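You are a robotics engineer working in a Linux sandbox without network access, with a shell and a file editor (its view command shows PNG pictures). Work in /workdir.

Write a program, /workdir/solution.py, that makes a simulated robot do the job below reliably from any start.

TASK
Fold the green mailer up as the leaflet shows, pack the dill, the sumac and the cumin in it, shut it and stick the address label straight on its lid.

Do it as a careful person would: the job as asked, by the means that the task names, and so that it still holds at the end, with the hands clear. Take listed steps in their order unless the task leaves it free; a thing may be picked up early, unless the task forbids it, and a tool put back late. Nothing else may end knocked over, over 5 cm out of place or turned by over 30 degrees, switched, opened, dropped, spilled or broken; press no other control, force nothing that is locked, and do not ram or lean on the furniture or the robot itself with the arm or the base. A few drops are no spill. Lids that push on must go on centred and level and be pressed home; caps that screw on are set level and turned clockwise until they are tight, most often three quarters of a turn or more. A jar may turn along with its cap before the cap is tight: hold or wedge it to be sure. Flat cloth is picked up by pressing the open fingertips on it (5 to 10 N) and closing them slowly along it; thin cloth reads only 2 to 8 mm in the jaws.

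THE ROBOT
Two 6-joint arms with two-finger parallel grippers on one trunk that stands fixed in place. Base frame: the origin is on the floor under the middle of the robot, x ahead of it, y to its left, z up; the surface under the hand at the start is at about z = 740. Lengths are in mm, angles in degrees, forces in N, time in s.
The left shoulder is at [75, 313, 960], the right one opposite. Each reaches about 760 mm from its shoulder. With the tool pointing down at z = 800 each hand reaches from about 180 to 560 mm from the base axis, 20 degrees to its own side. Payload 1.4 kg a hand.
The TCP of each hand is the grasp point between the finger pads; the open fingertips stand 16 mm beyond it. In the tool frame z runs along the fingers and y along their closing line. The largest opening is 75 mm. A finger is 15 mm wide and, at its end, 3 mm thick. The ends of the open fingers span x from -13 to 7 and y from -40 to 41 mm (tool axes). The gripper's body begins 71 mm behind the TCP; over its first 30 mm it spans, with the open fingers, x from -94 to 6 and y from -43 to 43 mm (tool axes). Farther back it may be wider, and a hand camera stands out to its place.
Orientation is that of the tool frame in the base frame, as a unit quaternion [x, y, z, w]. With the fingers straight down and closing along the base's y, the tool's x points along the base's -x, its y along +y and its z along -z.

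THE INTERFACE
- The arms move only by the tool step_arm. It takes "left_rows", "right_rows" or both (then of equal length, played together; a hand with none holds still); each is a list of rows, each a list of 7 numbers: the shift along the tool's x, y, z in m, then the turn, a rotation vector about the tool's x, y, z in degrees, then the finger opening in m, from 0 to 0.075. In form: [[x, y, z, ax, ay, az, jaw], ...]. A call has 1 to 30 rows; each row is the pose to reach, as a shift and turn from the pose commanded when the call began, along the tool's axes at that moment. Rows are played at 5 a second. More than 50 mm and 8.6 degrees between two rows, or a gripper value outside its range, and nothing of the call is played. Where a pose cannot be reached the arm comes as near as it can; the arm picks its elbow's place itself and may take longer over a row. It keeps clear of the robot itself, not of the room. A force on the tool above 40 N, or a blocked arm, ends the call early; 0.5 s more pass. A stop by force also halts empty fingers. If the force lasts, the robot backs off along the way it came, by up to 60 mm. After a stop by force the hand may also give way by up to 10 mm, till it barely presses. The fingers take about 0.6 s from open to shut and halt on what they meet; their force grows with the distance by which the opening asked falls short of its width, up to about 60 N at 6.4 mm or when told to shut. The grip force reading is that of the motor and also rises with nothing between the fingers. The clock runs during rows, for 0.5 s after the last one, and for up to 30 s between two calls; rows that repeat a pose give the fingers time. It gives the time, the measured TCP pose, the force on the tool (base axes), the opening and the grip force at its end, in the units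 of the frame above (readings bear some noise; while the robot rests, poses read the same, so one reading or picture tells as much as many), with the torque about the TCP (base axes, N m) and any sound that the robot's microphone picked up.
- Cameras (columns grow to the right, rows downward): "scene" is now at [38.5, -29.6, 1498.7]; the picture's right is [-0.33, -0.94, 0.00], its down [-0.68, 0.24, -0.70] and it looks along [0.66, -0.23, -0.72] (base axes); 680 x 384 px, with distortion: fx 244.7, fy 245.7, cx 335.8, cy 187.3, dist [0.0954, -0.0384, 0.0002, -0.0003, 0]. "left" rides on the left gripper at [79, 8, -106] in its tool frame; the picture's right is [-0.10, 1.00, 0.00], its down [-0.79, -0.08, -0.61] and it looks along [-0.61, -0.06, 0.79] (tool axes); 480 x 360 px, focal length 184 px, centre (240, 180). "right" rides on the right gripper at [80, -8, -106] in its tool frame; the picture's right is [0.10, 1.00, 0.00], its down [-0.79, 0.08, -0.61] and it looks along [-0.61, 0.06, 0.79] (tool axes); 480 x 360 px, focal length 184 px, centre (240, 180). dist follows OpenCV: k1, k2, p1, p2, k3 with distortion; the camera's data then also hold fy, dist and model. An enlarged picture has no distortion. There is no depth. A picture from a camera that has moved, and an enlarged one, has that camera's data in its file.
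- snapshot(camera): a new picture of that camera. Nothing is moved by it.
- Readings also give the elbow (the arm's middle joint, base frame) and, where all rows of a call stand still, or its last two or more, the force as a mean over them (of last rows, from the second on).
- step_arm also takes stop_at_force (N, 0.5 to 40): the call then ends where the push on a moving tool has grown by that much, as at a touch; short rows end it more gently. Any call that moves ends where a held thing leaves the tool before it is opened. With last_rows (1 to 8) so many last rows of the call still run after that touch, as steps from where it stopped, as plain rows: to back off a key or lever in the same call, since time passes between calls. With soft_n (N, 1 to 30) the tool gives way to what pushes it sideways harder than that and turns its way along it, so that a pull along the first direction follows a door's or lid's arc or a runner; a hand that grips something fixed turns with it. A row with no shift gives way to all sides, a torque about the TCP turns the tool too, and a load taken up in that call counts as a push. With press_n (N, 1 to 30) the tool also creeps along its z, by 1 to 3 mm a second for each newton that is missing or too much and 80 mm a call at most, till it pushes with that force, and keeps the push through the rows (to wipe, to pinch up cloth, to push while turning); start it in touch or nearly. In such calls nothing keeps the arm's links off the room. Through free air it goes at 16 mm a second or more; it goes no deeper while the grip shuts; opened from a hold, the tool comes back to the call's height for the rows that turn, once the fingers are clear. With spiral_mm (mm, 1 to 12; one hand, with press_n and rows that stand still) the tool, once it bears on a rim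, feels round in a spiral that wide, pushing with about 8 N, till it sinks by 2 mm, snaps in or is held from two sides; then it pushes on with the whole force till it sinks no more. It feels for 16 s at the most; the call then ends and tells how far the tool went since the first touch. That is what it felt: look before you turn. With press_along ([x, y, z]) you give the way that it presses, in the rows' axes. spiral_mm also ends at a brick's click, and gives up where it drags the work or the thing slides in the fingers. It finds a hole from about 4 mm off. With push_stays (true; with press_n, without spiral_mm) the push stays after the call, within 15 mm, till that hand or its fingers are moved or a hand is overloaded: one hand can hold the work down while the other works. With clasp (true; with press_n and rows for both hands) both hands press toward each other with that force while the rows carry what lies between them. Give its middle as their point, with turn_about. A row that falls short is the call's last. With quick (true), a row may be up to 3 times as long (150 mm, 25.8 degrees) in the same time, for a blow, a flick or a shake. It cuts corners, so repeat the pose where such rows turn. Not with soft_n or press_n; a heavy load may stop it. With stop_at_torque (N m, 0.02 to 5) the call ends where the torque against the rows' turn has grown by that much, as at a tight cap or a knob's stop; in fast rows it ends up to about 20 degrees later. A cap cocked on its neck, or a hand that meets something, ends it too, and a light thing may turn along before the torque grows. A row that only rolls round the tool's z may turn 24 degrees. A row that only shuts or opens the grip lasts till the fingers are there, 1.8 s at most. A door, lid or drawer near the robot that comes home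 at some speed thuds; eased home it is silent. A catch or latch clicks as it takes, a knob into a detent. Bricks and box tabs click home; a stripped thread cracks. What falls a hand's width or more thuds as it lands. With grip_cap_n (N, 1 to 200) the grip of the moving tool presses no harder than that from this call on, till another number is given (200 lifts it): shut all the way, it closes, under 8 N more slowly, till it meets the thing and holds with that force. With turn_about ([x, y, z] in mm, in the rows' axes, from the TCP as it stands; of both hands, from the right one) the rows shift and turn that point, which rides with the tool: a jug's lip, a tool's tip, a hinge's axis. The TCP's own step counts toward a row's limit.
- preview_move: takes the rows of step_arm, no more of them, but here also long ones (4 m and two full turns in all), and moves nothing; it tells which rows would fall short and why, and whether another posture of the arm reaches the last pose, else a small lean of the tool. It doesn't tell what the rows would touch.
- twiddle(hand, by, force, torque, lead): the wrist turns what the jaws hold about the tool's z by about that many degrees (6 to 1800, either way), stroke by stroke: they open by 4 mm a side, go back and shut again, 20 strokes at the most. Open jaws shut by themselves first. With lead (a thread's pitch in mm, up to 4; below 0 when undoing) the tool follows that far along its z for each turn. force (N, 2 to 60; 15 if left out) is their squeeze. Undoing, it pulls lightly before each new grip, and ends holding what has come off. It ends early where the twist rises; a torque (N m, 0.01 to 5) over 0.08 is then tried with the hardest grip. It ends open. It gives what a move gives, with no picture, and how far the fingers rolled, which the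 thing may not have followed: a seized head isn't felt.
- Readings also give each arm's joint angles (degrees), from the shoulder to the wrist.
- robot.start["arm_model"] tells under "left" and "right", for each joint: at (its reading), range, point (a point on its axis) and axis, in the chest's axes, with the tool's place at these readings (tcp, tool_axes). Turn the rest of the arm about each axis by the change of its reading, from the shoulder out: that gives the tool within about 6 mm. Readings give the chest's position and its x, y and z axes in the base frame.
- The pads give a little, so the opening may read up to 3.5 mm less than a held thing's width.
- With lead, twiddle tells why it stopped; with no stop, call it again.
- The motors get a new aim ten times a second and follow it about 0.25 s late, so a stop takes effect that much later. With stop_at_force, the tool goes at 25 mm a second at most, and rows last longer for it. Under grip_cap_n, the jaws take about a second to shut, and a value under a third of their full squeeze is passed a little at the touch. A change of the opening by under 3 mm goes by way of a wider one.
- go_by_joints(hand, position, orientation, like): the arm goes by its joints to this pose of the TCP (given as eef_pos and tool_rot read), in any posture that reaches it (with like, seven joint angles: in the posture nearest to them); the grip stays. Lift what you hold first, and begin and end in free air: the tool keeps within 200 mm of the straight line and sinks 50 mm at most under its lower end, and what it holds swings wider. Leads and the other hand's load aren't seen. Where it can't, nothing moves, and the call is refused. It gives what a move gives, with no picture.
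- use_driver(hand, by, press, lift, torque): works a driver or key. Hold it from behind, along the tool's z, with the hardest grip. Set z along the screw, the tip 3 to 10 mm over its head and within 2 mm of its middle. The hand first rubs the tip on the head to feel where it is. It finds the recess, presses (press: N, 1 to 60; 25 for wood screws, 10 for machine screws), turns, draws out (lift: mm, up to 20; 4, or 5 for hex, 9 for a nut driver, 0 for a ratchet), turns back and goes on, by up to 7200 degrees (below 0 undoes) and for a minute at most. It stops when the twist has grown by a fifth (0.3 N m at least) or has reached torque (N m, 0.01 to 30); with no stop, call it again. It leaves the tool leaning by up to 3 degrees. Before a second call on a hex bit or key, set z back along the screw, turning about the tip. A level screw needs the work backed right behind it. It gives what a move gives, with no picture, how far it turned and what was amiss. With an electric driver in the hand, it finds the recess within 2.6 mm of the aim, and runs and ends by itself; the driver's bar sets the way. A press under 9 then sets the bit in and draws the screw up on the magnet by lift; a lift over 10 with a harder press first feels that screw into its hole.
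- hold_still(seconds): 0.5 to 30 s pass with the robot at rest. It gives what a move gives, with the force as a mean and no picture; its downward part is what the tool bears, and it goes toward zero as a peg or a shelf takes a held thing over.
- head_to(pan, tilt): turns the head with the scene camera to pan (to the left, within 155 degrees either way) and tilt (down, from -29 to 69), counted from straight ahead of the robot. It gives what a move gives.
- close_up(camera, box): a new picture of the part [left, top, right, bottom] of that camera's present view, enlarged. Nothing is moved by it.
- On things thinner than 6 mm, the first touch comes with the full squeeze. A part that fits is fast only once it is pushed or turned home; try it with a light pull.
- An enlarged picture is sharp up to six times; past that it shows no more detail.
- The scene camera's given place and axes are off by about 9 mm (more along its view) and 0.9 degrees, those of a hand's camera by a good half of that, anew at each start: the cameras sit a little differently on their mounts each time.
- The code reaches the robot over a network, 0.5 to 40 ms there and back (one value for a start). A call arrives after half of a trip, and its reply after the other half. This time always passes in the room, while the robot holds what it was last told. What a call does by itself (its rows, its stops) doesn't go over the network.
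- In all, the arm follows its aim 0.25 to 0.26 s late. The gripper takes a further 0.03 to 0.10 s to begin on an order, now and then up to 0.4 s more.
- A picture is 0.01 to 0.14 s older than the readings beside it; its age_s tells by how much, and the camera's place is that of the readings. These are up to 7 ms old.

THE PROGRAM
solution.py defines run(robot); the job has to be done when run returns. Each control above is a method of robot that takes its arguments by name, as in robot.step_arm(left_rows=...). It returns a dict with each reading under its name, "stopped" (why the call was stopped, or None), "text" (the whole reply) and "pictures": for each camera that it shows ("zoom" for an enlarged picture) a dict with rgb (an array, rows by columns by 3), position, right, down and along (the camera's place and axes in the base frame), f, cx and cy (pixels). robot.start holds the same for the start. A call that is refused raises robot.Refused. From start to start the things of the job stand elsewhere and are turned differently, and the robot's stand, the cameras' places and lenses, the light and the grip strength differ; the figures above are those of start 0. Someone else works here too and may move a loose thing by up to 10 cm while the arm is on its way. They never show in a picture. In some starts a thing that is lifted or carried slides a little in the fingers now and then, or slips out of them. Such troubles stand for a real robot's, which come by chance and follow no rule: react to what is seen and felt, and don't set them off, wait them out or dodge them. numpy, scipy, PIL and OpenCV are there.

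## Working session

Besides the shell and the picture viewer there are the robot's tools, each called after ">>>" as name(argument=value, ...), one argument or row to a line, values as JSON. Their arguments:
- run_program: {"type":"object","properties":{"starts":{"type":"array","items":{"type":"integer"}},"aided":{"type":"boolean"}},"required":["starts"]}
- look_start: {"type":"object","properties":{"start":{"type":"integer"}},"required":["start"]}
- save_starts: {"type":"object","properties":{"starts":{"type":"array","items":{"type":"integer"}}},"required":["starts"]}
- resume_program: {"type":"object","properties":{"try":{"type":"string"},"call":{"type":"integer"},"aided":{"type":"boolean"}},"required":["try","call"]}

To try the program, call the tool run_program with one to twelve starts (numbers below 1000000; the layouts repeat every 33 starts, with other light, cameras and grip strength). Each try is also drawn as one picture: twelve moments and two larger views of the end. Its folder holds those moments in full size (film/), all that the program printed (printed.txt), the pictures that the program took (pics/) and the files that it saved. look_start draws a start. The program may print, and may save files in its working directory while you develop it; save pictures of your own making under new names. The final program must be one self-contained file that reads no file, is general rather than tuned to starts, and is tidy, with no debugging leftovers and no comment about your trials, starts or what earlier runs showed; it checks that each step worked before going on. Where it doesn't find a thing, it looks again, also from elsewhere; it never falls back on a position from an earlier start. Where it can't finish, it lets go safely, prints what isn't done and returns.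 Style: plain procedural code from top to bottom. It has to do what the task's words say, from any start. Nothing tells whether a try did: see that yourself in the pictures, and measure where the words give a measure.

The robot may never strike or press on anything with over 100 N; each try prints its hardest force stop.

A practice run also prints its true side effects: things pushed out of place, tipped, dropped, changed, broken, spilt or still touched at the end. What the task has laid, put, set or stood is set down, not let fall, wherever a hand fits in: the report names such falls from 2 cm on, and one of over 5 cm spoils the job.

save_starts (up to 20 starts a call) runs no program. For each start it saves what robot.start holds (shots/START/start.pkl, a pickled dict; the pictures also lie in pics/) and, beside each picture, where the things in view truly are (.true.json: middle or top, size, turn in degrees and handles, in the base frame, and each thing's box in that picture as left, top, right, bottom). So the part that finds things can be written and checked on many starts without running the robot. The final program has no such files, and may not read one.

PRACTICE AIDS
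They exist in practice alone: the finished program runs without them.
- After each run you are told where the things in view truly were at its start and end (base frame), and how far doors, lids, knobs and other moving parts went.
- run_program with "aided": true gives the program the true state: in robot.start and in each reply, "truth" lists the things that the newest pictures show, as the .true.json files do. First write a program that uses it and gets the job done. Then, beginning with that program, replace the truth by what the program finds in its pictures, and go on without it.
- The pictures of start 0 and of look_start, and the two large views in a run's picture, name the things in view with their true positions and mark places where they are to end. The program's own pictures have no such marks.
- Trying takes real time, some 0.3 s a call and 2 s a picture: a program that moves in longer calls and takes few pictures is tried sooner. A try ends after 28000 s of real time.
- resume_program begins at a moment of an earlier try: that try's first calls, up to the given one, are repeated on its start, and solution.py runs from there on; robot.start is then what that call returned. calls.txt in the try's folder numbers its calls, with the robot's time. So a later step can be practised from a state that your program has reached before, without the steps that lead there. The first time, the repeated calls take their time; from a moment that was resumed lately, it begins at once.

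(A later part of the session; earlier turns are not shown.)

```bash
cd /workdir && cat src/p3_box.py src/p5_fold.py src/aids.py
```

```text
# ---------------------------------------------------------------- the mailer's panels

# For each panel: the panel that it hangs on, a point of the crease in the flat blank, and the crease's direction.
CREASES = {"front": ("base", (0, -46.5), (-1, 0, 0)), "back": ("base", (0, 46.5), (1, 0, 0)),
           "lid": ("back", (0, 99), (1, 0, 0)), "tuck": ("lid", (0, 188), (1, 0, 0))}
for _hand, _side in ((LEFT, -1), (RIGHT, 1)):
    for _name, _parent, _x in (("front ear", "front", 89.5), ("back ear", "back", 89.5), ("outer", "base", 93),
                               ("top", _hand + " outer", 145.7), ("inner", _hand + " top", 152.8), ("wing", "lid", 81.7)):
        CREASES[_hand + " " + _name] = (_parent, (_side * _x, 0), (0, -_side, 0))


def panel(fold, name):
    """Shift and turn that take a panel from the flat blank to where these crease angles put it."""
    if name == "base":
        return np.zeros(3), np.eye(3)
    parent, (x, y), axis = CREASES[name]
    p, R = panel(fold, parent)
    Q, o = turn(*np.multiply(axis, fold.get(name, 0))), np.array([x, y, CARD / 2])
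    return p + R @ (o - Q @ o), R @ Q


def on(fold, name, P):
    p, R = panel(fold, name)
    return p + np.asarray(P, float) @ R.T


# ---------------------------------------------------------------- folding

def fingertip(P, Q, push=(0, 0, 0), place=None):
    """An aim that puts the lowest corner of the shut fingertips at the height of P."""
    corners = np.array([(x, y, 0) for x in (-7, 5) for y in (-3, 3)]) @ Q.T
    return pose(np.asarray(P, float) - corners[:, 2].min() * UP, Q, 0, push, place)


def drag_aim(hand, place, z, push):
    P = to_world([SIDE[hand] * 122, 0, z], place)
    Q = own_axes(hand, 0, 12, -np.clip((P[0] - 390) / 8, 0, 22))
    return fingertip([0, 0, z], Q, SQUARE.T @ push, [P[0], P[1], -90])


def drag(goal):
    """Slides the blank over the table with both hands' fingertips pressed on its side walls."""
    held, none, down = S["box"], np.zeros(3), -10 * UP
    travel(**{hand: [drag_aim(hand, held, z, none) for z in (110, 14)] for hand in HANDS})
    move(step=6, **{hand: [drag_aim(hand, held, CARD, none), drag_aim(hand, held, CARD, down)] for hand in HANDS})
    for _ in range(4):
        error, path = goal - S["box"], {}
        if (np.abs(error) < [3, 10, 2]).all():
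            break
        for hand in HANDS:
            way = drag_aim(hand, held + error, CARD, none)[0] - drag_aim(hand, held, CARD, none)[0]
            pull = 3.5 * way / max(np.linalg.norm(way), 12)
            path[hand] = [drag_aim(hand, held + error * t, CARD, down + pull) for t in (0, 0.33, 0.67, 1, 1)]
        move(step=10, **path)
        held, S["box"] = held + error, goal
        locate()
        log("dragged", S["box"] - goal)
    feet = {hand: np.r_[where(hand)[0][:2], S["aim"][hand][0][2]] for hand in HANDS}
    move(step=25, **{hand: [(feet[hand] + z * UP, S["aim"][hand][1], 0, push) for z, push in ((0, down), (4, none), (60, none))]
                     for hand in HANDS})
    locate()
    rq("off", *HANDS)


def edge_at(y):
    return S["edge"][0] + S["edge"][1] * y


def square_blank():
    """Lays the blank square to the robot, with its front wall over the table's edge."""
    y = np.clip(S["box"][1], -40, 40)
    goal = np.array([max(min(edge_at(y) + 68, 345), edge_at(y) + 25), y, -90 - np.degrees(S["edge"][1])])
    log("edge", S["edge"], "goal", goal)
    drag(goal)


def peak_for(rest):
    """How far a crease has to be bent and held to stay at rest."""
    return 18 + rest / 0.66


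def lever_aim(angle, loaded, x=-52):
    """The left hand's slanted finger under the tuck flap, with the back wall at that angle."""
    fold = {"back": angle, "lid": loaded * np.interp(angle, [0, 25, 100], [0, 11, 6])}
    P = on(fold, "tuck", [x, 200, -5 - 18 * max(0, cos(angle + 14))])
    far = np.clip((to_world(P)[0] - 545) / 2.5, 0, 16)
    return pose(P, grip_axes(-90, -55, -far), 0, 2 * loaded * panel(fold, "tuck")[1][:, 2])


def lever_lid(start, peak):
    """Bends the back wall to peak by the tuck flap, lets it spring back and draws the finger out."""
    move(step=18, left=[lever_aim(angle, 1) for angle in np.linspace(start, peak, 9)])
    wait(4)
    rq("peak", *HANDS); peek()
    low = 0.66 * (peak - 18) - 10
    move(step=25, left=[lever_aim(angle, 0) for angle in np.linspace(peak, low, 6)] + [lever_aim(low, 0, -150)])


def raise_lid():
    """Tips the blank over the table's edge, gets a finger under the tuck flap and lifts the back wall by it."""
    edge = edge_at(S["box"][1]) - S["box"][0]
    spot, press = np.array([25, max(edge - 22, -91), CARD]), grip_axes(0, 5, 18 if S["box"][0] < 330 else 0)
    beside = lever_aim(16, 0, -150)
    travel(right=[fingertip(spot + z * UP, press) for z in (60, 10)],
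           left=[(beside[0] + 70 * UP, *beside[1:]), beside])
    trim(RIGHT)
    move(step=2.5, right=[fingertip(spot, press), fingertip(spot + [0, 1, -0.38 * (edge - spot[1])], press)])
    rq("tipped", RIGHT)
    move(step=25, left=[lever_aim(16, 0)])
    move(step=5, right=[fingertip(spot + 14 * UP, press)])
    spot, pin = np.array([15, max(5, edge + 48), CARD]), grip_axes(0, 33, 0)
    move(right=[fingertip(spot + z * UP, pin) for z in (55, 25)])
    move(step=5, right=[fingertip(spot, pin), fingertip(spot, pin, -22 * UP)])
    locate()
    rq("pinned", *HANDS)
    lever_lid(20, 84 - 0.5 * (spot[1] - 5))
    move(step=20, right=[fingertip(spot, pin), fingertip(spot + [20, -10, 60], pin)])
    locate()
    rq("raised", *HANDS)


def working_place():
    y = np.clip(S["box"][1], -40, 40)
    return np.array([max(372, edge_at(y) + 55), y, -90])


def move_back():
    drag(working_place())


def wall_grip(x, tilt, angle, jaw, lean, push=(0, 0, 0), out=0):
    """A hand on the front wall, which stands at angle to the table while the base is tipped back by tilt."""
    crease = np.array([x, 46.5 - 93 * cos(tilt), CARD / 2 + 93 * sin(tilt)])
    Q = turn(90 - angle, 0, 0) @ grip_axes(0 if lean > 0 else 180, lean)
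    return pose(crease + 24 * np.array([0, -cos(angle), sin(angle)]) - out * Q[:, 2], Q, jaw, push)


def raise_front():
    """Presses the lid down, which lifts the front wall off the table, takes that wall and folds it up."""
    tilt, press = S["fold"]["back"], own_axes(LEFT, -20, 20, -15)
    lid = [fingertip(on({"back": angle}, "lid", [-25, 128, CARD + gap]), press)
           for angle, gap in ((tilt, 60), (tilt, 14), *((a, 1) for a in np.linspace(tilt, 0, 5)))]
    travel(left=lid[:2], right=[pose([120, -70, 190], grip_axes(0, 10, -20), 70)])
    move(step=10, left=lid[2:] + [fingertip([-25, 128, CARD], press, -8 * UP)])
    rq("pressed", LEFT); peek()
    start = max(tilt, 56)
    grip = wall_grip(40, tilt, tilt, 70, 5)[0], wall_grip(40, tilt, start, 70, 5)[1], 70, np.zeros(3)
    travel(right=[(grip[0] - 55 * grip[1][:, 2], *grip[1:])])
    move(step=15, right=[grip])
    move(right=[changed(RIGHT, jaw=jaw) for jaw in (50, 30, 15, 0, 0)])
    rq("gripped", *HANDS); peek()
    move(step=25, left=[fingertip([-25, 128, CARD], press), fingertip([-60, 120, 60], press), fingertip([-190, 60, 110], press)])
    move(step=10, right=[wall_grip(40, tilt * (1 - t), start + (80 - start) * t, 0, 5, -5 * t * UP) for t in np.linspace(0.1, 1, 6)])
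    rq("down", RIGHT)
    move(right=[wall_grip(40, 0, angle, 0, 5, -9 * UP) for angle in (85, 95, 105, 110)])
    rq("over", RIGHT); peek()
    move(right=[wall_grip(40, 0, angle, 0, 5, -4 * UP) for angle in (100, 85, 75)])
    move(right=[wall_grip(40, 0, 75, jaw, 5) for jaw in (30, 60)] + [wall_grip(40, 0, 75, 60, 5, out=45)])
    locate()
    rq("let", RIGHT)


def crease_front():
    """One finger stands on the base while the other, closing, lays the front wall over toward it."""
    Q = grip_axes(0, 8, 20)
    across = Q[:, 1] * -np.sign(Q[1, 1])
    foot, peak = np.array([35, 2, CARD + 1.7]), peak_for(84)
    normal = np.array([0, -sin(peak), -cos(peak)])
    last = (CARD / 2 - (foot - [0, -46.5, CARD / 2]) @ normal) / (across @ normal)

    def aim(jaw, z, push):
        return pose(foot + across * jaw / 2 + z * UP, Q, jaw, -push * UP)

    travel(right=[pose([35, -46, 85], Q, 75), pose([35, -46, 40], Q, 75)])
    move(step=6, right=[aim(75, 10, 0), aim(75, 0, 0), aim(75, 0, 23)])
    rq("stand", RIGHT)
    move(right=[aim(jaw, 0, 23) for jaw in np.linspace(75, last, 11)[1:]])
    wait(4)
    rq("creased", RIGHT); peek()
    move(right=[aim(jaw, 0, 23) for jaw in np.linspace(last, 75, 6)[1:]])
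    move(step=15, right=[aim(75, 0, 0), aim(75, 55, 0)])
    locate()
    rq("let", RIGHT)


def crease_back():
    """The right hand holds the right flap down while the left lays the lid far over the base."""
    Q, start = grip_axes(-90), S["fold"]["back"] - 10
    beside = lever_aim(start, 0, -150)
    travel(right=[pose([172, 22, z], Q, 52) for z in (110, 16)], left=[beside])
    move(step=6, right=[pose([172, 22, CARD], Q, 52), pose([172, 22, CARD], Q, 52, -24 * UP)])
    move(step=25, left=[lever_aim(start, 0)])
    rq("held", *HANDS)
    lever_lid(start + 5, peak_for(84))
    move(step=25, right=[pose([172, 22, z], Q, 52) for z in (CARD, 110)])
    locate()
    rq("let", *HANDS); peek()


STEPS = [wake_up, survey, calibrate_arms, square_blank, raise_lid, move_back, raise_front, crease_front, crease_back]


# ---------------------------------------------------------------- practice aids (not in the final program)
import pickle, base64, zlib, builtins, time as _time
np.set_printoptions(precision=1, suppress=True, linewidth=220)
DEV = dict(calls=0, truth={}, t0=_time.process_time())


def log(*a):
    with open('log.txt', 'a') as f:
        builtins.print(*[round(float(x), 1) if isinstance(x, (float, np.floating)) else x for x in a], file=f)


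class Counted:
    def __init__(self, robot):
        self.r = robot; self.start = robot.start; self.Refused = robot.Refused
        self.keep(robot.start)

    def keep(self, reply):
        t = reply.get('truth')
        if t:
            t = t['things'] if isinstance(t, dict) else t
            DEV['fresh'] = {x['name'] for x in t}
            DEV['truth'].update({x['name']: x for x in t})

    def __getattr__(self, name):
        def call(**k):
            try:
                reply = getattr(self.r, name)(**k)
            except self.Refused as e:
                log('REFUSED', name, str(e)[:200]); raise
            DEV['calls'] += 1
            self.keep(reply)
            for line in reply.get('text', '').split('\n'):
                if name in ('step_arm', 'hold_still') and line and not line.startswith(('clock', 'left_', 'right_', 'chest', 'head', 'left joints', 'right joints', 'stops so far', 'truth')):
                    log('  #%d TEXT' % DEV['calls'], line[:200])
            return reply
        return call


def note_miss(hand, tip, q, miss):
    if miss > 1.5 and DEV.get('lastmiss') != DEV['calls']:
        DEV['lastmiss'] = DEV['calls']
        log('UNREACH', hand, to_box(tip), q, miss)


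def note_reply(reply):
    if reply['stopped']:
        log('  #%d STOPPED' % DEV['calls'], reply['stopped'])


def note_picture(reply):
    pass


def short(name):
    n = name.replace('green mailer ', '')
    return {'lid': 'lid', 'tuck flap': 'tuck', 'left lid wing': 'lwg', 'right lid wing': 'rwg'}.get(n) or ''.join(w[0] for w in n.split())


def true_angles():
    return {short(k): v['now'] for k, v in DEV['truth'].items() if 'now' in v}


def true_box():
    m = DEV['truth'].get('green mailer')
    return m and np.array([*m['centre'][:2], m['yaw']])


def angs(tag=''):
    m = DEV['truth'].get('green mailer')
    if not m or 'dev_frame' not in S:
        return
    off = true_place() - S['box']
    log('    ', tag, 'box', true_place(), 'z%g tilt%g' % (m['centre'][2] - 741, m['tilt']), 'off', np.r_[turn(0, 0, -S['box'][2])[:2, :2] @ off[:2], off[2]],
        ' '.join('%s=%g%s' % (short(k), v['now'], '' if k in DEV['fresh'] else '?') for k, v in DEV['truth'].items() if 'now' in v and abs(v['now']) > 0.6))


def rq(tag, *hands):
    B = frame(S['box'])[1]
    for h in hands:
        tip, R = where(h); aim = S['aim'][h]
        log('#%d t%.0f' % (DEV['calls'], S['reply']['clock']), tag, h[0].upper(), 'tip', to_box(tip), 'err', B.T @ (tip - aim[0]), 'rot', (B.T @ turn_of(R @ aim[1].T)).round(0),
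            'F', (B.T @ force(h)).round(0), 'op', opening(h), 'g%.0f' % S['reply'][h + '_grip_force'])
    angs()


def peek(P=(0, 20, 40), radius=110):
    scene_zoom(to_world(P), radius)


def hpeek(hand):
    S['robot'].snapshot(camera=hand)


def mark(name):
    state = {k: v for k, v in S.items() if k != 'robot'}
    if 'wide' in state: state['wide'] = dict(state['wide'], rgb=np.zeros_like(state['wide']['rgb']))
    state['reply'] = {k: v for k, v in state['reply'].items() if k not in ('pictures', 'truth', 'text')}
    pickle.dump((DEV['calls'], base64.b64encode(zlib.compress(pickle.dumps((state, DEV['truth'])))).decode()), open('mark_%s.pkl' % name, 'wb'))
    log('=== MARK', name, 'call', DEV['calls'], 't', S['reply']['clock'], 'cpu %.0f' % (_time.process_time() - DEV['t0']))


def dev_run(robot, stages, resume=None):
    if resume:
        DEV['calls'] = resume[0]
        state, DEV['truth'] = pickle.loads(zlib.decompress(base64.b64decode(resume[1])))
        DEV['fresh'] = set()
        S.update(state)
    S['robot'] = Counted(robot)
    try:
        for stage in stages:
            stage()
            mark(stage.__name__)
    except Trouble as t:
        log('TROUBLE', t); angs(); peek()
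    except Exception:
        import traceback; log(traceback.format_exc()[-900:])


def note_frame():
    t = true_box()
    if t is not None:
        S['dev_frame'] = (t, S['box'].copy())
    log('frame', S['box'], 'true', t, 'head', S['head'], 'edge', S['edge'][0], S['edge'][1] * 57)


def mine(P):
    t, m = S['dev_frame']
    return to_world(to_box(P, t), m)


def true_place():
    t = true_box()
    return np.r_[mine([t[0], t[1], TABLE])[:2], t[2] - S['dev_frame'][0][2] + S['dev_frame'][1][2]]


LONG = {'fw': 'front', 'bw': 'back', 'lid': 'lid', 'tuck': 'tuck'}
for _h in HANDS:
    for _a, _b in (('fe', 'front ear'), ('be', 'back ear'), ('ow', 'outer'), ('wt', 'top'), ('iw', 'inner'), ('wg', 'wing')):
        LONG[_h[0] + _a] = _h + ' ' + _b


def locate():
    if 'dev_frame' in S:
        S['box'] = true_place()
        S['fold'].update({LONG[k]: v for k, v in true_angles().items()})
```

```bash
cd /workdir && cat src/p2_see.py src/p4_ready.py
```

```text
# ---------------------------------------------------------------- cameras

def project(cam, P):
    d = np.asarray(P, float) - cam["position"]
    depth = np.maximum(d @ cam["along"], 1.0)
    a, b = d @ cam["right"] / depth, d @ cam["down"] / depth
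    if "dist" in cam:
        k1, k2, p1, p2, k3 = cam["dist"]
        r = np.minimum(a * a + b * b, 2.5)
        g = 1 + k1 * r + k2 * r ** 2 + k3 * r ** 3
        a, b = a * g + 2 * p1 * a * b + p2 * (r + 2 * a * a), b * g + p1 * (r + 2 * b * b) + 2 * p2 * a * b
    return np.stack([cam["cx"] + cam["f"] * a, cam["cy"] + cam.get("fy", cam["f"]) * b], -1)


def sample(image, uv):
    uv = (uv - 0.5).astype(np.float32)
    return cv2.remap(image, uv[..., 0], uv[..., 1], cv2.INTER_LINEAR, borderMode=cv2.BORDER_CONSTANT)


def axes_of(cam):
    return np.column_stack([cam["right"], cam["down"], cam["along"]])


def placed(cam, position, axes):
    return dict(cam, position=position, right=axes[:, 0], down=axes[:, 1], along=axes[:, 2])


def shifted(cam, x):
    return placed(cam, cam["position"] + x[:3], turn(*x[3:]) @ axes_of(cam))


def scene_view():
    S["wide"] = S["robot"].snapshot(camera="scene")["pictures"]["scene"]
    return shifted(S["wide"], S["head"])


def scene_zoom(P, radius):
    """An enlarged picture from the head of what lies within radius of the point P."""
    cam = shifted(S["wide"], S["head"])
    height, width = cam["rgb"].shape[:2]
    u, v = project(cam, P)
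    down = min(height / 2, radius * cam["f"] / np.linalg.norm(P - cam["position"]))
    across = down * width / height
    u, v = np.clip(u, across, width - across), np.clip(v, down, height - down)
    reply = S["robot"].close_up(camera="scene", box=[int(u - across), int(v - down), int(u + across), int(v + down)])
    note_picture(reply)
    return shifted(reply["pictures"]["zoom"], S["head"])


def hand_view(hand):
    cam = S["robot"].snapshot(camera=hand)["pictures"][hand]
    return on_hand(hand, cam, joints(hand)), cam


def on_hand(hand, cam, q, cal=None):
    """The hand's camera where the calibration puts it."""
    cal = S["cal"][hand] if cal is None else cal
    p, R = true_chain(hand, q, cal)[:2]
    offset, axes = S["mount"][hand]
    return placed(cam, p + R @ (offset + cal[12:15]), R @ turn(*cal[15:18]) @ axes)


def from_above(cam, z, scale):
    """The picture laid flat at height z: rows run along x and columns along y, from (100, -700) on."""
    x, y = np.meshgrid(np.arange(100, 900, scale), np.arange(-700, 700, scale), indexing="ij")
    return sample(cam["rgb"], project(cam, np.stack([x, y, np.full_like(x, z)], -1).astype(float))).astype(np.float32)


def greenness(rgb):
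    return (rgb[..., 1] - rgb[..., 0]) / (rgb[..., 1] + rgb[..., 0] + 10)


# ---------------------------------------------------------------- the flat blank

CARD = 2.8
HALF_OUTLINE = [
    [(0, -87.5), (5.5, -89), (9.5, -93), (11, -98.5), (89.5, -98.5), (89.5, -96.5), (106, -96), (131, -81),
     (131, -52.5), (127.5, -49)],
    [(131, -47.7), (145.7, -47.7), (145.7, -43.5), (202.5, -40.5), (202.5, -12)],
    [(202.5, 12), (202.5, 40.5), (145.7, 43.5), (145.7, 47.7), (131, 47.7)],
    [(127.5, 49), (131, 52.5), (131, 81.5), (106, 96.5), (96, 96.7)],
    [(94, 104.5), (100, 108), (112, 119), (125, 139), (125, 166), (82.5, 181), (82.5, 188)],
    [(77, 189), (77, 213), (75.3, 221.5), (70.7, 228.3), (64, 232.8), (56, 234.5), (0, 234.5)]]


def blank_polygon():
    half = np.array([p for part in HALF_OUTLINE for p in part], float)
    both = np.vstack([half, half[::-1] * [-1, 1]])
    return np.c_[both, np.zeros(len(both))]


def blank_outline():
    """Points along the blank's rim and their outward normals."""
    points, normals = [], []
    for part in HALF_OUTLINE:
        for a, b in zip(np.array(part[:-1], float), np.array(part[1:], float)):
            count, d = int(np.linalg.norm(b - a) / 5), unit(b - a)
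            for k in range(count):
                x, y = a + (b - a) * (k + 0.5) / count
                points += [(x, y, 0), (-x, y, 0)]
                normals += [(d[1], -d[0], 0), (-d[1], -d[0], 0)]
    return np.array(points), np.array(normals)


def find_rim(cam, place, reach):
    """Looks for the blank's rim within reach pixels of where it is expected.

    Gives the rim points (box frame) that were found, their pixels and the rim's normals in the picture.
    """
    P, N = blank_outline()
    P[:, 2] = np.where(((to_box(cam["position"], place) - P) * N).sum(1) > 0, 0, CARD)
    height, width = cam["rgb"].shape[:2]
    uv = project(cam, to_world(P, place))
    along = project(cam, to_world(P + np.cross(UP, N), place)) - uv
    normal = along[:, ::-1] * [1, -1] / (np.linalg.norm(along, axis=1)[:, None] + 1e-9)
    normal *= np.sign(((project(cam, to_world(P + N, place)) - uv) * normal).sum(1))[:, None]
    s = np.arange(-reach - 5, reach + 5.1, 0.5)
    profile = sample(cam["rgb"].astype(np.float32), uv[:, None] + s[None, :, None] * normal[:, None])
    red, green = profile[..., 0], greenness(profile)
    lit = profile[..., 1] > 45
    if lit.sum() < 200:
        return P[:0], uv[:0], normal[:0]
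    table, card = np.percentile(green[lit], [15, 85])
    k = np.arange(10, len(s) - 10)
    fits = (np.maximum(green[:, k - 6], green[:, k - 10]) > table + 0.55 * (card - table))
    fits &= (green[:, k + 5] < table + 0.3 * (card - table)) & (red[:, k + 5] > 1.3 * red[:, k - 6])
    score = (red[:, k + 2] - red[:, k - 2]) * fits
    best, i = (score * (1 - 0.5 * np.abs(s[k]) / (reach + 1))).argmax(1), np.arange(len(P))
    near = k[best][:, None] + np.arange(-3, 4)
    weight = np.maximum(red[i[:, None], near + 1] - red[i[:, None], near - 1], 0) ** 2 + 1e-6
    found = uv + ((weight * s[near]).sum(1) / weight.sum(1))[:, None] * normal
    ok = (score[i, best] > 8) & (found > 6).all(1) & (found < [width - 6, height - 6]).all(1)
    ok &= (to_world(P, place) - cam["position"]) @ cam["along"] > 30
    return P[ok], found[ok], normal[ok]


def fit_camera(cam, place, reaches):
    """The camera's shift and turn that lay the blank's rim on the picture, and how many points agree."""
    x, agree = np.zeros(6), 0
    for reach in reaches:
        P, found, normal = find_rim(shifted(cam, x), place, reach)
        if len(P) < 20:
            return x, 0

        def misfit(x):
            return ((project(shifted(cam, x), to_world(P, place)) - found) * normal).sum(1)

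        prior = np.array([0.03, 0.03, 0.03, 0.1, 0.1, 0.1]) * reach / 25
        x = least_squares(lambda x: np.r_[misfit(x), x * prior], x, loss="cauchy", f_scale=max(0.4, reach / 6)).x
        agree = (np.abs(misfit(x)) < 1).sum()
    return x, agree


def fit_blank(cam, place, reaches):
    """The place of the flat blank near a guess, and how many rim points agree."""
    place, agree = np.array(place, float), 0
    for reach in reaches:
        P, found, normal = find_rim(cam, place, reach)
        if len(P) < 20:
            return place, 0

        def misfit(x):
            return ((project(cam, to_world(P, x)) - found) * normal).sum(1)

        place = least_squares(misfit, place, loss="cauchy", f_scale=max(0.4, reach / 6)).x
        agree = (np.abs(misfit(place)) < 1).sum()
    return place, agree


def search_blank(cam):
    """The rough place of the flat blank anywhere on the table, and the share of it that looks green."""
    top = from_above(cam, TABLE, 4)
    green = greenness(top)
    table = np.median(green[top[..., 1] > 60])
    mask = ((green > table + 0.16) & (top[..., 1] > 30)).astype(np.float32)
    mask = cv2.copyMakeBorder(mask, 65, 65, 65, 65, cv2.BORDER_CONSTANT)
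    best = (-1, None)
    for yaw in range(-180, 180, 4):
        shape = np.zeros((131, 131), np.float32)
        corners = (blank_polygon() @ turn(0, 0, yaw).T)[:, 1::-1] / 4 + 65
        cv2.fillPoly(shape, [np.round(corners * 16).astype(np.int32)], 1, shift=4)
        weights = (2 * shape - cv2.dilate(shape, np.ones((9, 9)))) / shape.sum()
        _, share, _, (column, row) = cv2.minMaxLoc(cv2.matchTemplate(mask, weights, cv2.TM_CCORR))
        if share > best[0]:
            best = share, np.array([100 + 4.0 * row, -700 + 4.0 * column, yaw])
    return best[1], best[0]


def find_table_edge(cam, near):
    """The table's front edge as x = a + b y, from the step in brightness on the robot's side of the place near."""
    x, y = np.meshgrid(np.arange(150, near[0] - 40, 1.0), np.arange(-280, 281, 10.0) + near[1])
    rgb = sample(cam["rgb"].astype(np.float32), project(cam, np.stack([x, y, np.full_like(x, TABLE)], -1)))
    bright = np.log(cv2.blur(rgb[..., 0], (3, 1)) + 10)
    rise = np.clip(bright[:, 6:] - bright[:, :-6], 0, 0.5) * (bright[:, 6:] > np.percentile(bright[:, -30:], 60) - 0.5)
    best = (-1, None)
    for slope in np.arange(-0.3, 0.301, 0.004):
        columns = np.arange(rise.shape[1]) + np.round(slope * (y[:, :1] - near[1])).astype(int)
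        inside = (columns >= 0) & (columns < rise.shape[1])
        score = (np.take_along_axis(rise, np.clip(columns, 0, rise.shape[1] - 1), 1) * inside).mean(0)
        score = np.convolve(score, [0.2] * 5, "same")
        if score.max() > best[0]:
            best = score.max(), np.array([153 + score.argmax() - slope * near[1], slope])
    return best[1], best[0]


# ---------------------------------------------------------------- calibration of an arm

def fingertips(hand, shots):
    """The pixels of the two open fingertips in the hand's camera."""
    image = np.percentile([cam["rgb"][..., 1] for cam, _, _ in shots], 75, axis=0).astype(np.float32)
    cam, tips = placed(shots[0][0], *S["mount"][hand]), []
    for y in (-38.5, 38.5):
        guess = project(cam, [5, y, TIP])
        along = unit(guess - project(cam, [0, y, 0]))
        across = np.array([-along[1], along[0]])
        s, t = np.meshgrid(np.arange(-30, 22, 0.25), np.arange(-24, 24, 0.25), indexing="ij")
        patch = sample(image, guess + s[..., None] * along + t[..., None] * across)
        dark = patch < (np.percentile(patch[:40], 15) + np.percentile(patch[-60:], 30)) / 2
        labels = cv2.connectedComponents(dark.astype(np.uint8))[1]
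        finger = labels == np.bincount(labels[:8][dark[:8]], minlength=2).argmax()
        end = np.nonzero(finger.sum(1) >= 8)[0].max()
        tips.append(guess + s[end, 0] * along + t[0][finger[end - 4]].mean() * across)
    return np.array(tips)


def fit_arm(hand, shots, tips=None):
    """Fits the arm's calibration to where the blank shows its camera to have been. Gives each shot's misfit."""
    spread = np.r_[[3] * 6, 12, 12, 4, [1] * 3, [4] * 3, [0.5] * 3, [0.4] * 3]
    usual = np.r_[np.zeros(18), 0.4, 0, 0]
    offset, axes = S["mount"][hand]

    def misfits(cal):
        out = []
        for cam, q, seen in shots:
            guess = on_hand(hand, cam, q, cal)
            spin = turn_of(axes_of(seen) @ axes_of(guess).T)
            slip = seen["position"] + 150 * seen["along"] - guess["position"] - 150 * guess["along"]
            out.append(np.r_[slip, 4 * spin])
        return np.array(out)

    def residuals(cal):
        out = np.r_[(misfits(cal) * weights[:, None]).ravel(), 0.7 * (cal - usual) / spread]
        if tips is None:
            return out
        cam = placed(shots[0][0], offset + cal[12:15], turn(*cal[15:18]) @ axes)
        return np.r_[out, 3 * (project(cam, [[5.8, -38.5, 15.3], [5.8, 38.5, 15.3]]) - tips).ravel()]

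    cal, weights = S["cal"][hand], np.ones(len(shots))
    for _ in range(2 if tips is None else 5):
        r = residuals(cal)
        J = np.array([(residuals(cal + 0.01 * e) - r) / 0.01 for e in np.eye(len(cal))]).T
        cal = cal - np.linalg.lstsq(J, r, rcond=None)[0]
        weights = 1 / np.sqrt(1 + (misfits(cal) ** 2).sum(1) / 9)
    S["cal"][hand] = cal
    return np.linalg.norm(misfits(cal), axis=1)


# ---------------------------------------------------------------- getting ready

SIDE = {LEFT: -1, RIGHT: 1}
SQUARE = turn(0, 0, -90)
SURVEY = [(0, 10, 0, 60, 30, 120), (-45, 20, -10, 40, -10, 90), (-90, 0, -15, 0, 0, 70), (-130, 15, -10, -50, 0, 80),
          (-90, 45, 0, 30, 10, 90), (-90, 55, -10, -40, 60, 90), (-45, 0, -30, 0, 40, 80), (0, 0, -35, 40, 20, 80),
          (0, 35, 0, 120, 40, 80), (20, 20, -20, 100, 120, 70), (50, 15, 0, 60, 80, 80), (0, 0, 15, 40, -40, 70)]


def own_axes(hand, camera, lean_out=0, lean_y=0):
    """Tool axes in the box frame, given as for the right hand and mirrored for the left."""
    return grip_axes(camera if hand == RIGHT else 180 - camera, SIDE[hand] * lean_out, lean_y)


def parked(hand, jaw=75):
    return np.array([290, -SIDE[hand] * 400, 930.0]), SQUARE @ own_axes(hand, -40), jaw, np.zeros(3)


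def settle(hand):
    """Sends the arm by its joints to its aim, so that the commanded pose is known exactly."""
    p, R = command(hand, S["aim"][hand])
    S["reply"] = S["robot"].go_by_joints(hand=hand, position=p.tolist(),
                                         orientation=Rotation.from_matrix(R).as_quat().tolist())
    S["sent"][hand] = p, R


def wake_up():
    start = S["robot"].start
    S.update(reply=start, head=np.zeros(6), box=np.array([400, 0, -90.0]),
             model={}, cal={}, mount={}, sent={}, aim={}, q={}, lead={}, bias={}, fold={})
    for hand in HANDS:
        S["model"][hand] = arm_model(start, hand)
        S["cal"][hand] = np.r_[np.zeros(18), 0.4, 0, 0]
        (p, R), cam = reading(hand), start["pictures"][hand]
        S["mount"][hand] = R.T @ (cam["position"] - p), R.T @ axes_of(cam)
        take_over(hand, 75)
    S["reply"] = S["robot"].head_to(pan=0, tilt=62)
    move(step=45, left=[parked(LEFT)], right=[parked(RIGHT)])
    for hand in HANDS:
        settle(hand)


def find_flat_blank():
    cam = scene_view()
    place, share = search_blank(cam)
    if share < 0.4:
        raise Trouble("the flat mailer was not found")
    S["box"] = fit_blank(cam, place, (8, 4, 3))[0]
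    zoom = scene_zoom(to_world([0, 60, 0]), 200)
    S["box"] = fit_blank(zoom, S["box"], (20, 10, 5, 3))[0]
    return zoom


def survey():
    """Finds the blank, and sets the head's camera right by the blank's known size."""
    zoom = find_flat_blank()
    S["head"] = S["head"] + fit_camera(zoom, S["box"], (6, 4, 3))[0]
    S["edge"] = find_table_edge(shifted(S["wide"], S["head"]), S["box"])[0]
    note_frame()


def calibration_shot(hand, shots):
    cam, raw = hand_view(hand)
    x, agree = fit_camera(cam, S["box"], (40, 25, 12, 6, 3, 3) if len(shots) < 4 else (18, 10, 5, 3))
    if agree > 60:
        shots.append((raw, joints(hand), shifted(cam, x)))
        fit_arm(hand, shots)


def finish_calibration(hand, shots):
    misfit = fit_arm(hand, shots, fingertips(hand, shots))
    log(hand, len(misfit), misfit.mean(), misfit.max(), S["cal"][hand][12:15])


def calibrate_arms():
    """Each hand looks at the blank from many sides, which shows where its readings are off."""
    middle = np.array([np.clip(S["box"][0], 385, 430), np.clip(S["box"][1], -60, 60), -90])
    for hand in HANDS:
        shots = []
        for camera, lean_out, lean_y, x, y, z in SURVEY:
            aim = pose([SIDE[hand] * x, y, z], own_axes(hand, camera, lean_out, lean_y), 75, place=middle)
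            if solve(hand, aim[0], aim[1], S["q"][hand])[1] < 1:
                move(step=45, **{hand: [aim, aim]})
                calibration_shot(hand, shots)
        finish_calibration(hand, shots)
        move(step=45, **{hand: [parked(hand)]})
```

```bash
cd /workdir && cat dev/build.py dev/mock2.py dev/mockx.py dev/l.sh dev/chk.py dev/geo.py dev/mock.py
```

```text
"""build.py stage1,stage2,... [run folder prefix:mark]  -> solution.py (dev build)"""
import sys,glob,pickle,py_compile,os
os.chdir('/workdir')
src=''.join(open(f).read() for f in sorted(glob.glob('src/p[0-8]*.py')))+open('src/aids.py').read()
if os.path.exists('src/x.py'): src+='\n\n'+open('src/x.py').read()
res=None
if len(sys.argv)>2:
    d,m=sys.argv[2].split(':'); d=sorted(glob.glob('runs/%s*'%d))[-1]; res=pickle.load(open('%s/mark_%s.pkl'%(d,m),'rb'))
    print('resume try',d.split('/')[1],'call',res[0])
st=sys.argv[1]
if '..' in st or st=='all':
    ns={}; exec(src,ns); names=[f.__name__ for f in ns['STEPS']]
    out=[]
    for s in st.split(','):
        if s=='all': out+=names
        elif '..' in s:
            a,b=s.split('..'); out+=names[names.index(a) if a else 0:names.index(b)+1 if b else None]
        else: out.append(s)
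    st=','.join(out)
src+='\n\ndef run(robot):\n    dev_run(robot, [%s], %r)\n'%(st,res)
open('solution.py','w').write(src); py_compile.compile('solution.py'); os.system('date')
"""dry run of the dev build on a kinematic stand-in: mock2.py start [start ...]"""
import sys
src=open('/workdir/dev/mock.py').read().split("if __name__")[0]; exec(src)
LAY=pickle.load(open('/workdir/dev/layouts.pkl','rb'))
class M2(Mock):
    def go_by_joints(s,hand,position,orientation): s.c[hand]=(np.array(position),Rot.from_quat(orientation).as_matrix()); return s.reply()
os.makedirs('/tmp/mock',exist_ok=True); os.chdir('/tmp/mock')
for st in map(int,sys.argv[1:]):
    os.system('rm -f *'); ns={}; exec(open('/workdir/solution.py').read(),ns); m=M2(st); del m.start['truth']; m.r.pop('truth'); Z=ns['S']
    def survey(): Z['box']=LAY[st]['place'].astype(float); Z['edge']=np.array([LAY[st]['edge'][0],0.]); Z['wide']=m.start['pictures']['scene']
    def nop(*a,**k): pass
    ns['survey']=survey
    for k in('calibration_shot','finish_calibration','locate_flat','locate','rq','peek','hpeek','trim'): ns[k]=nop
    def mark(name): print('  --',name,m.n) if len(sys.argv)==2 else 0
    ns['mark']=mark
    if os.path.exists('/workdir/dev/mockx.py'): exec(open('/workdir/dev/mockx.py').read())
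    print('START',st); ns['run'](m); print('calls',m.n,'clock',round(m.r['clock']),flush=True)
    os.system('grep -A12 -E "Traceback|File " log.txt | tail -12; grep -E "UNREACH|TROUBLE" log.txt | head -8')
def mark(name):
    if len(sys.argv)==2: print('  --',name,m.n)
    Z['fold'].update({'raise_lid':{'back':43},'raise_front':{'front':60},'crease_front':{'front':84},'crease_back':{'back':84}}.get(name,{}))
ns['mark']=mark
#!/bin/bash
# l.sh [from-mark] [cols] [scale]: logs of the last run's tries, montage of their pictures
cd /workdir; date; n=$(ls runs | tail -1 | cut -d_ -f1)
for d in runs/${n}_*; do echo "##### $d"; python3 - "$d" "$1" <<'P'
import re,sys
s=open(sys.argv[1]+'/log.txt').read()
if sys.argv[2] and 'MARK '+sys.argv[2] in s: s=s[s.index('=== MARK '+sys.argv[2]):]
s=re.sub(r'\n {4,}',' | ',s); s=re.sub(r' +',' ',s).replace('[ ','[').replace(' ]',']'); s=re.sub(r'(\d)\.(?=[ \]])',r'\1',s).replace('-0 ','0 ').replace('-0]','0]')
print('\n'.join(l[:600] for l in s.split('\n')))
P
done
fs=$(for d in runs/${n}_*; do ls $d/pics/*.png | grep -v -E '/000_' | grep -E "${PAT:-zoom}" | tail -${N:-4}; done); [ -n "$fs" ] && python3 dev/mont.py /tmp/m.png ${2:-4} ${3:-0.6} $fs
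"""offline checks with the real code base: exec this file"""
import sys,pickle,glob,builtins
sys.path.insert(0,'/workdir/dev')
import geo
for f in sorted(glob.glob('/workdir/src/p[0-8]*.py'))+['/workdir/src/aids.py']: exec(open(f).read())
log=print
def note_miss(*a): pass
_st=pickle.load(open('/workdir/shots/27/start.pkl','rb'))
S.update(reply=_st,model={h:arm_model(_st,h) for h in HANDS},cal={h:np.r_[np.zeros(18),.4,0,0] for h in HANDS},box=np.array([372,20,-90.]),fold={},edge=np.array([270,0.]))
SHORT={v:k for k,v in LONG.items()}
def ik(h,aim):
    best=None; d=aim[0]-S['model'][h]['point'][0]; a=np.degrees(np.arctan2(d[1],d[0]))
    for j6 in(0,-80,80):
        q,e=solve(h,aim[0],aim[1],np.array([a,40,90,45,90,j6]))
        if best is None or e<best[1]: best=(q,e)
        if e<.2: break
    return best
def caps(h,q):
    P,Q,p,ax=true_chain(h,q); w=P+Q@[-44,0,-110]; s=np.sign((p[5]-p[4])@ax[4]) or 1
    return [('fore',p[2],p[3],38),('wrist',p[3],p[4],45),('yawm',p[4]-ax[4]*30,p[4]+ax[4]*80*s,35),('roll',p[5],w,34),('camc',P+Q@[-20,0,-125],P+Q@[88,0,-118],24),('bodyc',P+Q@[-70,0,-90],P+Q@[-20,0,-90],40)]
def segpts(a,b): return a+np.linspace(0,1,10)[:,None]*(b-a)
def cardpts(A):
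    out={}
    for k,(p,R) in geo.panel_poses(A).items():
        V=geo.BP[k][::2]; out[k]=p+np.vstack([segpts(a,b) for a in V for b in V])@R.T
    return out
def check(fold,lim=18,show=None,**aims):
    A={SHORT.get(k,k):v for k,v in fold.items()}; B=frame(S['box'])[1]
    H={h[0].upper():(to_box(a[0]),B.T@a[1],a[2]) for h,a in aims.items()}
    D=geo.dists(A,H,lim); seen={}
    for x,a,b in D: seen.setdefault((a[0],a[1:4] in('tip',),b[0] if b[0] in 'LR' else b),'%s-%s %.0f'%(a,b,x))
    out=list(seen.values()); C={}; CP=cardpts(A)
    for h,a in aims.items():
        q,e=ik(h,a); C[h]=caps(h,q)
        if e>1: out.append('%s IK %.0f %s'%(h,e,q.round(0)))
        for n,u,v,r in C[h]:
            P=segpts(u,v); g=np.linalg.norm(np.maximum(np.c_[P[:,0]-160,np.abs(P[:,1])-440,P[:,2]-880],0),axis=1).min()-r
            if g<12: out.append('%s-platform %.0f'%(h[0]+n,g))
            if n in('camc','bodyc'): continue
            g=min((np.linalg.norm(to_box(P)[:,None]-V,axis=2).min()-r,k) for k,V in CP.items())
            if g[0]<lim+12: out.append('%s-%s %.0f'%(h[0]+n,g[1],g[0]))
    if len(C)==2:
        g=min((np.linalg.norm(segpts(a[1],a[2])[:,None]-segpts(b[1],b[2]),axis=2).min()-a[3]-b[3],a[0],b[0]) for a in C[LEFT] for b in C[RIGHT])
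        if g[0]<40: out.append('arms %.0f %s %s'%g)
    if show is not None: show.append(geo.draw(A,H))
    return ', '.join(out)
"""offline geometry: hands, blank, distances, drawing (box frame)"""
import numpy as np, cv2
from scipy.spatial import ConvexHull
from scipy.spatial.transform import Rotation as Rot
def rv(x): return Rot.from_rotvec(np.radians(x)).as_matrix()
def boxv(x,y,z): return np.array([(a,b,c) for a in x for b in y for c in z],float)
def sect(secs,s): return np.array([(x,s*y,z) for z,x0,t in secs for x in(x0,5) for y in(0,t)],float)
def cyl(r,z0,z1,x=0): return np.array([(x+r*np.cos(a),r*np.sin(a),z) for a in np.arange(12)*np.pi/6 for z in(z0,z1)])
HP={}
for s,n in((1,'p'),(-1,'m')):
    HP['tip'+n]=sect([(16,-7,3),(-10,-30,6)],s); HP['fin'+n]=sect([(-10,-30,6),(-30,-48,13),(-65,-90,22),(-71,-90,22)],s)
HP['body']=boxv((-94,6),(-43,43),(-101,-71)); HP['motor']=cyl(30,-185,-101,-44)
HP['conn']=boxv((-98,-70),(-16,16),(-135,-101))
HP['cam']=boxv((-16,16),(-16,16),(-16,16))@rv([0,-38,0]).T+[88,0,-118]; HP['stalk']=boxv((-20,85),(-14,14),(-135,-119))
T=2.8
POLY={'base':[(-93,-46.5),(93,-46.5),(93,46.5),(-93,46.5)],'fw':[(-89.5,-98.5),(89.5,-98.5),(89.5,-46.5),(-89.5,-46.5)],
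 'bw':[(-89.5,99),(89.5,99),(89.5,46.5),(-89.5,46.5)],'lid':[(-81.7,99),(81.7,99),(81.7,188),(-81.7,188)],
 'tuck':[(s*x,y) for s in(1,-1) for x,y in((77,188),(77,213),(70.7,228.3),(56,234.5))]}
HINGE={'fw':('base',(0,-46.5),(-1,0,0)),'bw':('base',(0,46.5),(1,0,0)),'lid':('bw',(0,99),(1,0,0)),'tuck':('lid',(0,188),(1,0,0))}
for s,n in((1,'r'),(-1,'l')):
    for k,par,x,pl in(('fe','fw',89.5,[(89.5,-96.5),(106,-96),(131,-81),(131,-49),(89.5,-49)]),('be','bw',89.5,[(89.5,96.5),(106,96.5),(131,81),(131,49),(89.5,49)]),
        ('ow','base',93,[(93,-47.7),(145.7,-47.7),(145.7,47.7),(93,47.7)]),('wt',n+'ow',145.7,[(145.7,-43.5),(152.8,-43.2),(152.8,43.2),(145.7,43.5)]),
        ('iw',n+'wt',152.8,[(152.8,-43.2),(202.5,-40.5),(202.5,40.5),(152.8,43.2)]),('wg','lid',81.7,[(81.7,181),(125,166),(125,139),(112,119),(100,108),(81.7,101.5)])):
        POLY[n+k]=[(s*a,b) for a,b in pl]; HINGE[n+k]=(par,(s*x,0),(0,-s,0))
BP={k:np.array([(x,y,z) for x,y in v for z in(0,T)],float) for k,v in POLY.items()}
def panel_poses(A):
    out={'base':(np.zeros(3),np.eye(3))}
    for k,(par,(x,y),ax) in HINGE.items():
        p,R=out[par]; Q=rv(np.array(ax)*A.get(k,0)); o=np.array([x,y,T/2]); out[k]=(p+R@(o-Q@o),R@Q)
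    return out
def on(A,k,P):
    p,R=panel_poses(A)[k]; return p+R@np.array(P,float)
PARTS={**{'L'+k:v for k,v in HP.items()},**{'R'+k:v for k,v in HP.items()},**BP}
FACES={}
for k,v in PARTS.items():
    H=ConvexHull(v); f={}
    for s,e in zip(H.simplices,H.equations): f.setdefault(tuple(e.round(3)),set()).update(s)
    FACES[k]=[]
    for e,s in f.items():
        s=list(s); P=v[s]; c=P.mean(0); a=(P[0]-c)/np.linalg.norm(P[0]-c); b=np.cross(e[:3],a)
        FACES[k].append((np.array(e[:3]),P[np.argsort(np.arctan2((P-c)@b,(P-c)@a))]))
NRM={k:np.array([n for n,_ in f]) for k,f in FACES.items()}; EDG={}
for k,f in FACES.items():
    e=np.vstack([P-np.roll(P,1,0) for _,P in f]); e/=np.linalg.norm(e,axis=1)[:,None]; keep=[]
    for x in e:
        if all(abs(x@y)<0.995 for y in keep): keep.append(x)
    EDG[k]=np.array(keep)
def poses(A,hands):
    """hands: {'L':(tip,R,jaw)} tip = tool point (0,0,16) in the box frame"""
    out=dict(panel_poses(A)) if A is not None else {}
    for h,(t,R,j) in hands.items():
        p=np.array(t,float)-16*R[:,2]
        for k in HP: out[h+k]=(p+R[:,1]*j/2*({'p':1,'m':-1}[k[-1]] if k[:3] in('tip','fin') else 0),R)
    return out
def dists(A,hands,lim=25):
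    P=poses(A,hands)
    V={k:p+PARTS[k]@R.T for k,(p,R) in P.items()}; lo={k:v.min(0) for k,v in V.items()}; hi={k:v.max(0) for k,v in V.items()}; out=[]
    def d(a,b):
        if max((lo[a]-hi[b]).max(),(lo[b]-hi[a]).max())>lim: return
        c=np.cross((EDG[a]@P[a][1].T)[:,None],EDG[b]@P[b][1].T).reshape(-1,3); n=np.linalg.norm(c,axis=1); c=c[n>.02]/n[n>.02,None]
        w=(V[a][:,None]-V[b]).reshape(-1,3); w=w[(w*w).sum(1).argmin()]
        ax=np.vstack([NRM[a]@P[a][1].T,NRM[b]@P[b][1].T,c,w/(np.linalg.norm(w)+1e-9)+1e-9]); x,y=V[a]@ax.T,V[b]@ax.T
        g=np.maximum(x.min(0)-y.max(0),y.min(0)-x.max(0)).max()
        if g<lim: out.append((round(float(g),1),a,b))
    for h in hands:
        for k in HP:
            if A is not None:
                for b in BP: d(h+k,b)
            z=(P[h+k][0]+PARTS[h+k]@P[h+k][1].T)[:,2].min()
            if z<lim: out.append((round(float(z),1),h+k,'table'))
    if len(hands)==2:
        for a in HP:
            for b in HP: d('L'+a,'R'+b)
    return sorted(out)
def brief(D,n=8):
    seen={}
    for x,a,b in D:
        key=(a[0],b[0] if b[0] in 'LR' else b)
        seen.setdefault(key,'%s-%s %.1f'%(a,b,x))
    return ', '.join(list(seen.values())[:n])
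def draw(A,hands,az=-60,el=30,sc=1.3,c=(0,20,50),size=(520,440),txt=''):
    P=poses(A,hands); W,H=size
    f=np.array([np.cos(np.radians(el))*np.cos(np.radians(az)),np.cos(np.radians(el))*np.sin(np.radians(az)),np.sin(np.radians(el))])
    r=np.array([-np.sin(np.radians(az)),np.cos(np.radians(az)),0]); u=np.cross(f,r)
    im=np.full((H,W,3),225,np.uint8); Z=np.full((H,W),-1e9); yy,xx=np.mgrid[:H,:W]
    for k,(p,R) in P.items():
        col=np.array((200,110,70) if k[0]=='L' else (70,90,210) if k[0]=='R' else (90,170,90))
        for n,F in FACES[k]:
            n=R@n
            if n@f<=1e-3: continue
            Q=p+F@R.T-c; uv=np.c_[W/2+sc*Q@r,H/2-sc*Q@u]; m=np.zeros((H,W),np.uint8)
            pts=(uv*16).astype(np.int32); cv2.fillConvexPoly(m,pts,1,shift=4); cv2.polylines(m,[pts],True,2,shift=4); i=m>0
            z=np.clip((Q[0]@n-(n@r)*(xx[i]-W/2)/sc+(n@u)*(yy[i]-H/2)/sc)/(n@f),(Q@f).min(),(Q@f).max())
            ok=z>Z[i]; a,b=yy[i][ok],xx[i][ok]; Z[a,b]=z[ok]
            im[a,b]=(col*(0.65+0.35*(n@np.array([.3,-.4,.86])))*np.where(m[a,b]==2,.5,1)[:,None]).clip(0,255)
    cv2.putText(im,txt,(4,14),0,.45,(0,0,0),1); return im
def sheet(ims,cols=3,fn='/tmp/g.png'):
    ims=ims+[ims[0]*0]*(-len(ims)%cols); cv2.imwrite(fn,np.vstack([np.hstack(ims[i:i+cols]) for i in range(0,len(ims),cols)]))
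"""dry run of ../solution.py on a kinematic stand-in"""
import sys,pickle,json,runpy,os,copy
exec(open('/workdir/dev/off.py').read())
def segd(a,b,c,d):
    t=np.linspace(0,1,12)[:,None]; P=a+t*(b-a); e=d-c; s=np.clip((P-c)@e/(e@e+1e-9),0,1)[:,None]
    return np.linalg.norm(P-c-s*e,axis=1).min()
def caps(m,q):
    P,Q,p,ax=fk(m,q); w=P+Q@[-44,0,-110]
    return [('upper',p[1],p[2],40),('fore',p[2],p[3],38),('wrist',p[3],p[4],70),('yawm',p[4]-ax[4]*30,p[4]+ax[4]*80*np.sign((p[5]-p[4])@ax[4]),35),('roll',p[5],w,34),('camc',P+Q@[-20,0,-125],P+Q@[88,0,-118],24),('bodyc',P+Q@[-70,0,-90],P+Q@[-20,0,-90],40)]
def armgap(ml,ql,mr,qr):
    return min((segd(a[1],a[2],b[1],b[2])-a[3]-b[3],a[0],b[0]) for a in caps(ml,ql) for b in caps(mr,qr))
def bodygap(m,q):
    out=[]
    for n,a,b,r in caps(m,q)[1:]:
        P=a+np.linspace(0,1,8)[:,None]*(b-a); out.append((np.linalg.norm(np.maximum(np.c_[P[:,0]-160,np.abs(P[:,1])-440,P[:,2]-880],0),axis=1).min()-r,n))
    return min(out)
class Mock:
    class Refused(Exception): pass
    def __init__(s,st):
        s.start=pickle.load(open('/workdir/shots/%d/start.pkl'%st,'rb')); t=json.load(open('/workdir/shots/%d/pics/000_scene.true.json'%st))
        s.start['truth']=t; s.r={k:v for k,v in s.start.items() if k!='pictures'}; s.n=0
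        s.m={h:arm_model(s.start,h) for h in HANDS}; s.q={h:np.array(s.start[h+'_joint angles'])[JI] for h in HANDS}
        s.c={h:(np.array(s.start[h+'_eef_pos']),Rot.from_quat(s.start[h+'_tool_rot']).as_matrix()) for h in HANDS}; s.j={h:75 for h in HANDS}
    def reply(s): return dict(copy.deepcopy(s.r),text='',stopped=None)
    def head_to(s,**k): return s.reply()
    def hold_still(s,seconds): s.r['clock']+=seconds; return s.reply()
    def snapshot(s,camera): return dict(pictures={camera:s.start['pictures'][camera]})
    def close_up(s,camera,box): return dict(pictures={'zoom':s.start['pictures'][camera]})
    def step_arm(s,left_rows=None,right_rows=None,**k):
        s.n+=1; rows={h:r for h,r in zip(HANDS,(left_rows,right_rows)) if r}; c0=dict(s.c); warn={}
        def w(key,v,txt):
            if key not in warn or v<warn[key][0]: warn[key]=(v,txt)
        n=len(list(rows.values())[0]); assert n<=30
        for i in range(n):
            for h,r in rows.items():
                p,R=c0[h]; r=r[i]; p,R=p+R@np.array(r[:3])*1000,R@rv(r[3:6]); assert 0<=r[6]<=0.075,r
                qk=3 if k.get("quick") else 1; assert np.linalg.norm(p-s.c[h][0])<=50*qk and np.linalg.norm(rvec(R.T@s.c[h][1]))<=8.6*qk,('row too long',s.n,i)
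                s.c[h]=(p,R); s.j[h]=r[6]*1000; s.q[h],e=ik(s.m[h],p,R,s.q[h])
                if e>1: w(h+'ik',-e,'%s ik %.1f q %s'%(h,e,s.q[h]))
                g=bodygap(s.m[h],s.q[h])
                if g[0]<15: w(h+'b',g[0],'%s body %.0f %s row %d'%(h,*g,i))
            g=armgap(s.m['left'],s.q['left'],s.m['right'],s.q['right'])
            if g[0]<15: w('a',g[0],'arms %.0f %s %s row %d'%(*g,i))
            D=[d for d in dists(None,{h[0].upper():(s.c[h][0]+16*s.c[h][1][:,2]-[0,0,740],s.c[h][1],s.j[h]) for h in HANDS},12) if not(d[2]=='table' and d[1][1:4] in('tip','fin'))]
            if D: w('h',D[0][0],'hands %s row %d'%(D[0],i))
        for v in warn.values(): print('call',s.n,v[1])
        for h in rows:
            q=s.q[h]; s.r[h+'_eef_pos']=s.c[h][0].tolist(); s.r[h+'_tool_rot']=Rot.from_matrix(s.c[h][1]).as_quat().tolist(); s.r[h+'_joint angles']=[q[0],q[1],0,*q[2:]]; s.r[h+'_opening']=s.j[h]
        s.r['clock']+=n*.2+.5
        return s.reply()
if __name__=='__main__':
    os.makedirs('/tmp/mock',exist_ok=True); os.chdir('/tmp/mock'); os.system('rm -f *')
    m=Mock(int(sys.argv[1])); runpy.run_path('/workdir/solution.py')['run'](m); print('calls',m.n,'clock',round(m.r['clock']))
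    os.system('grep UNREACH log.txt | head -5')
```

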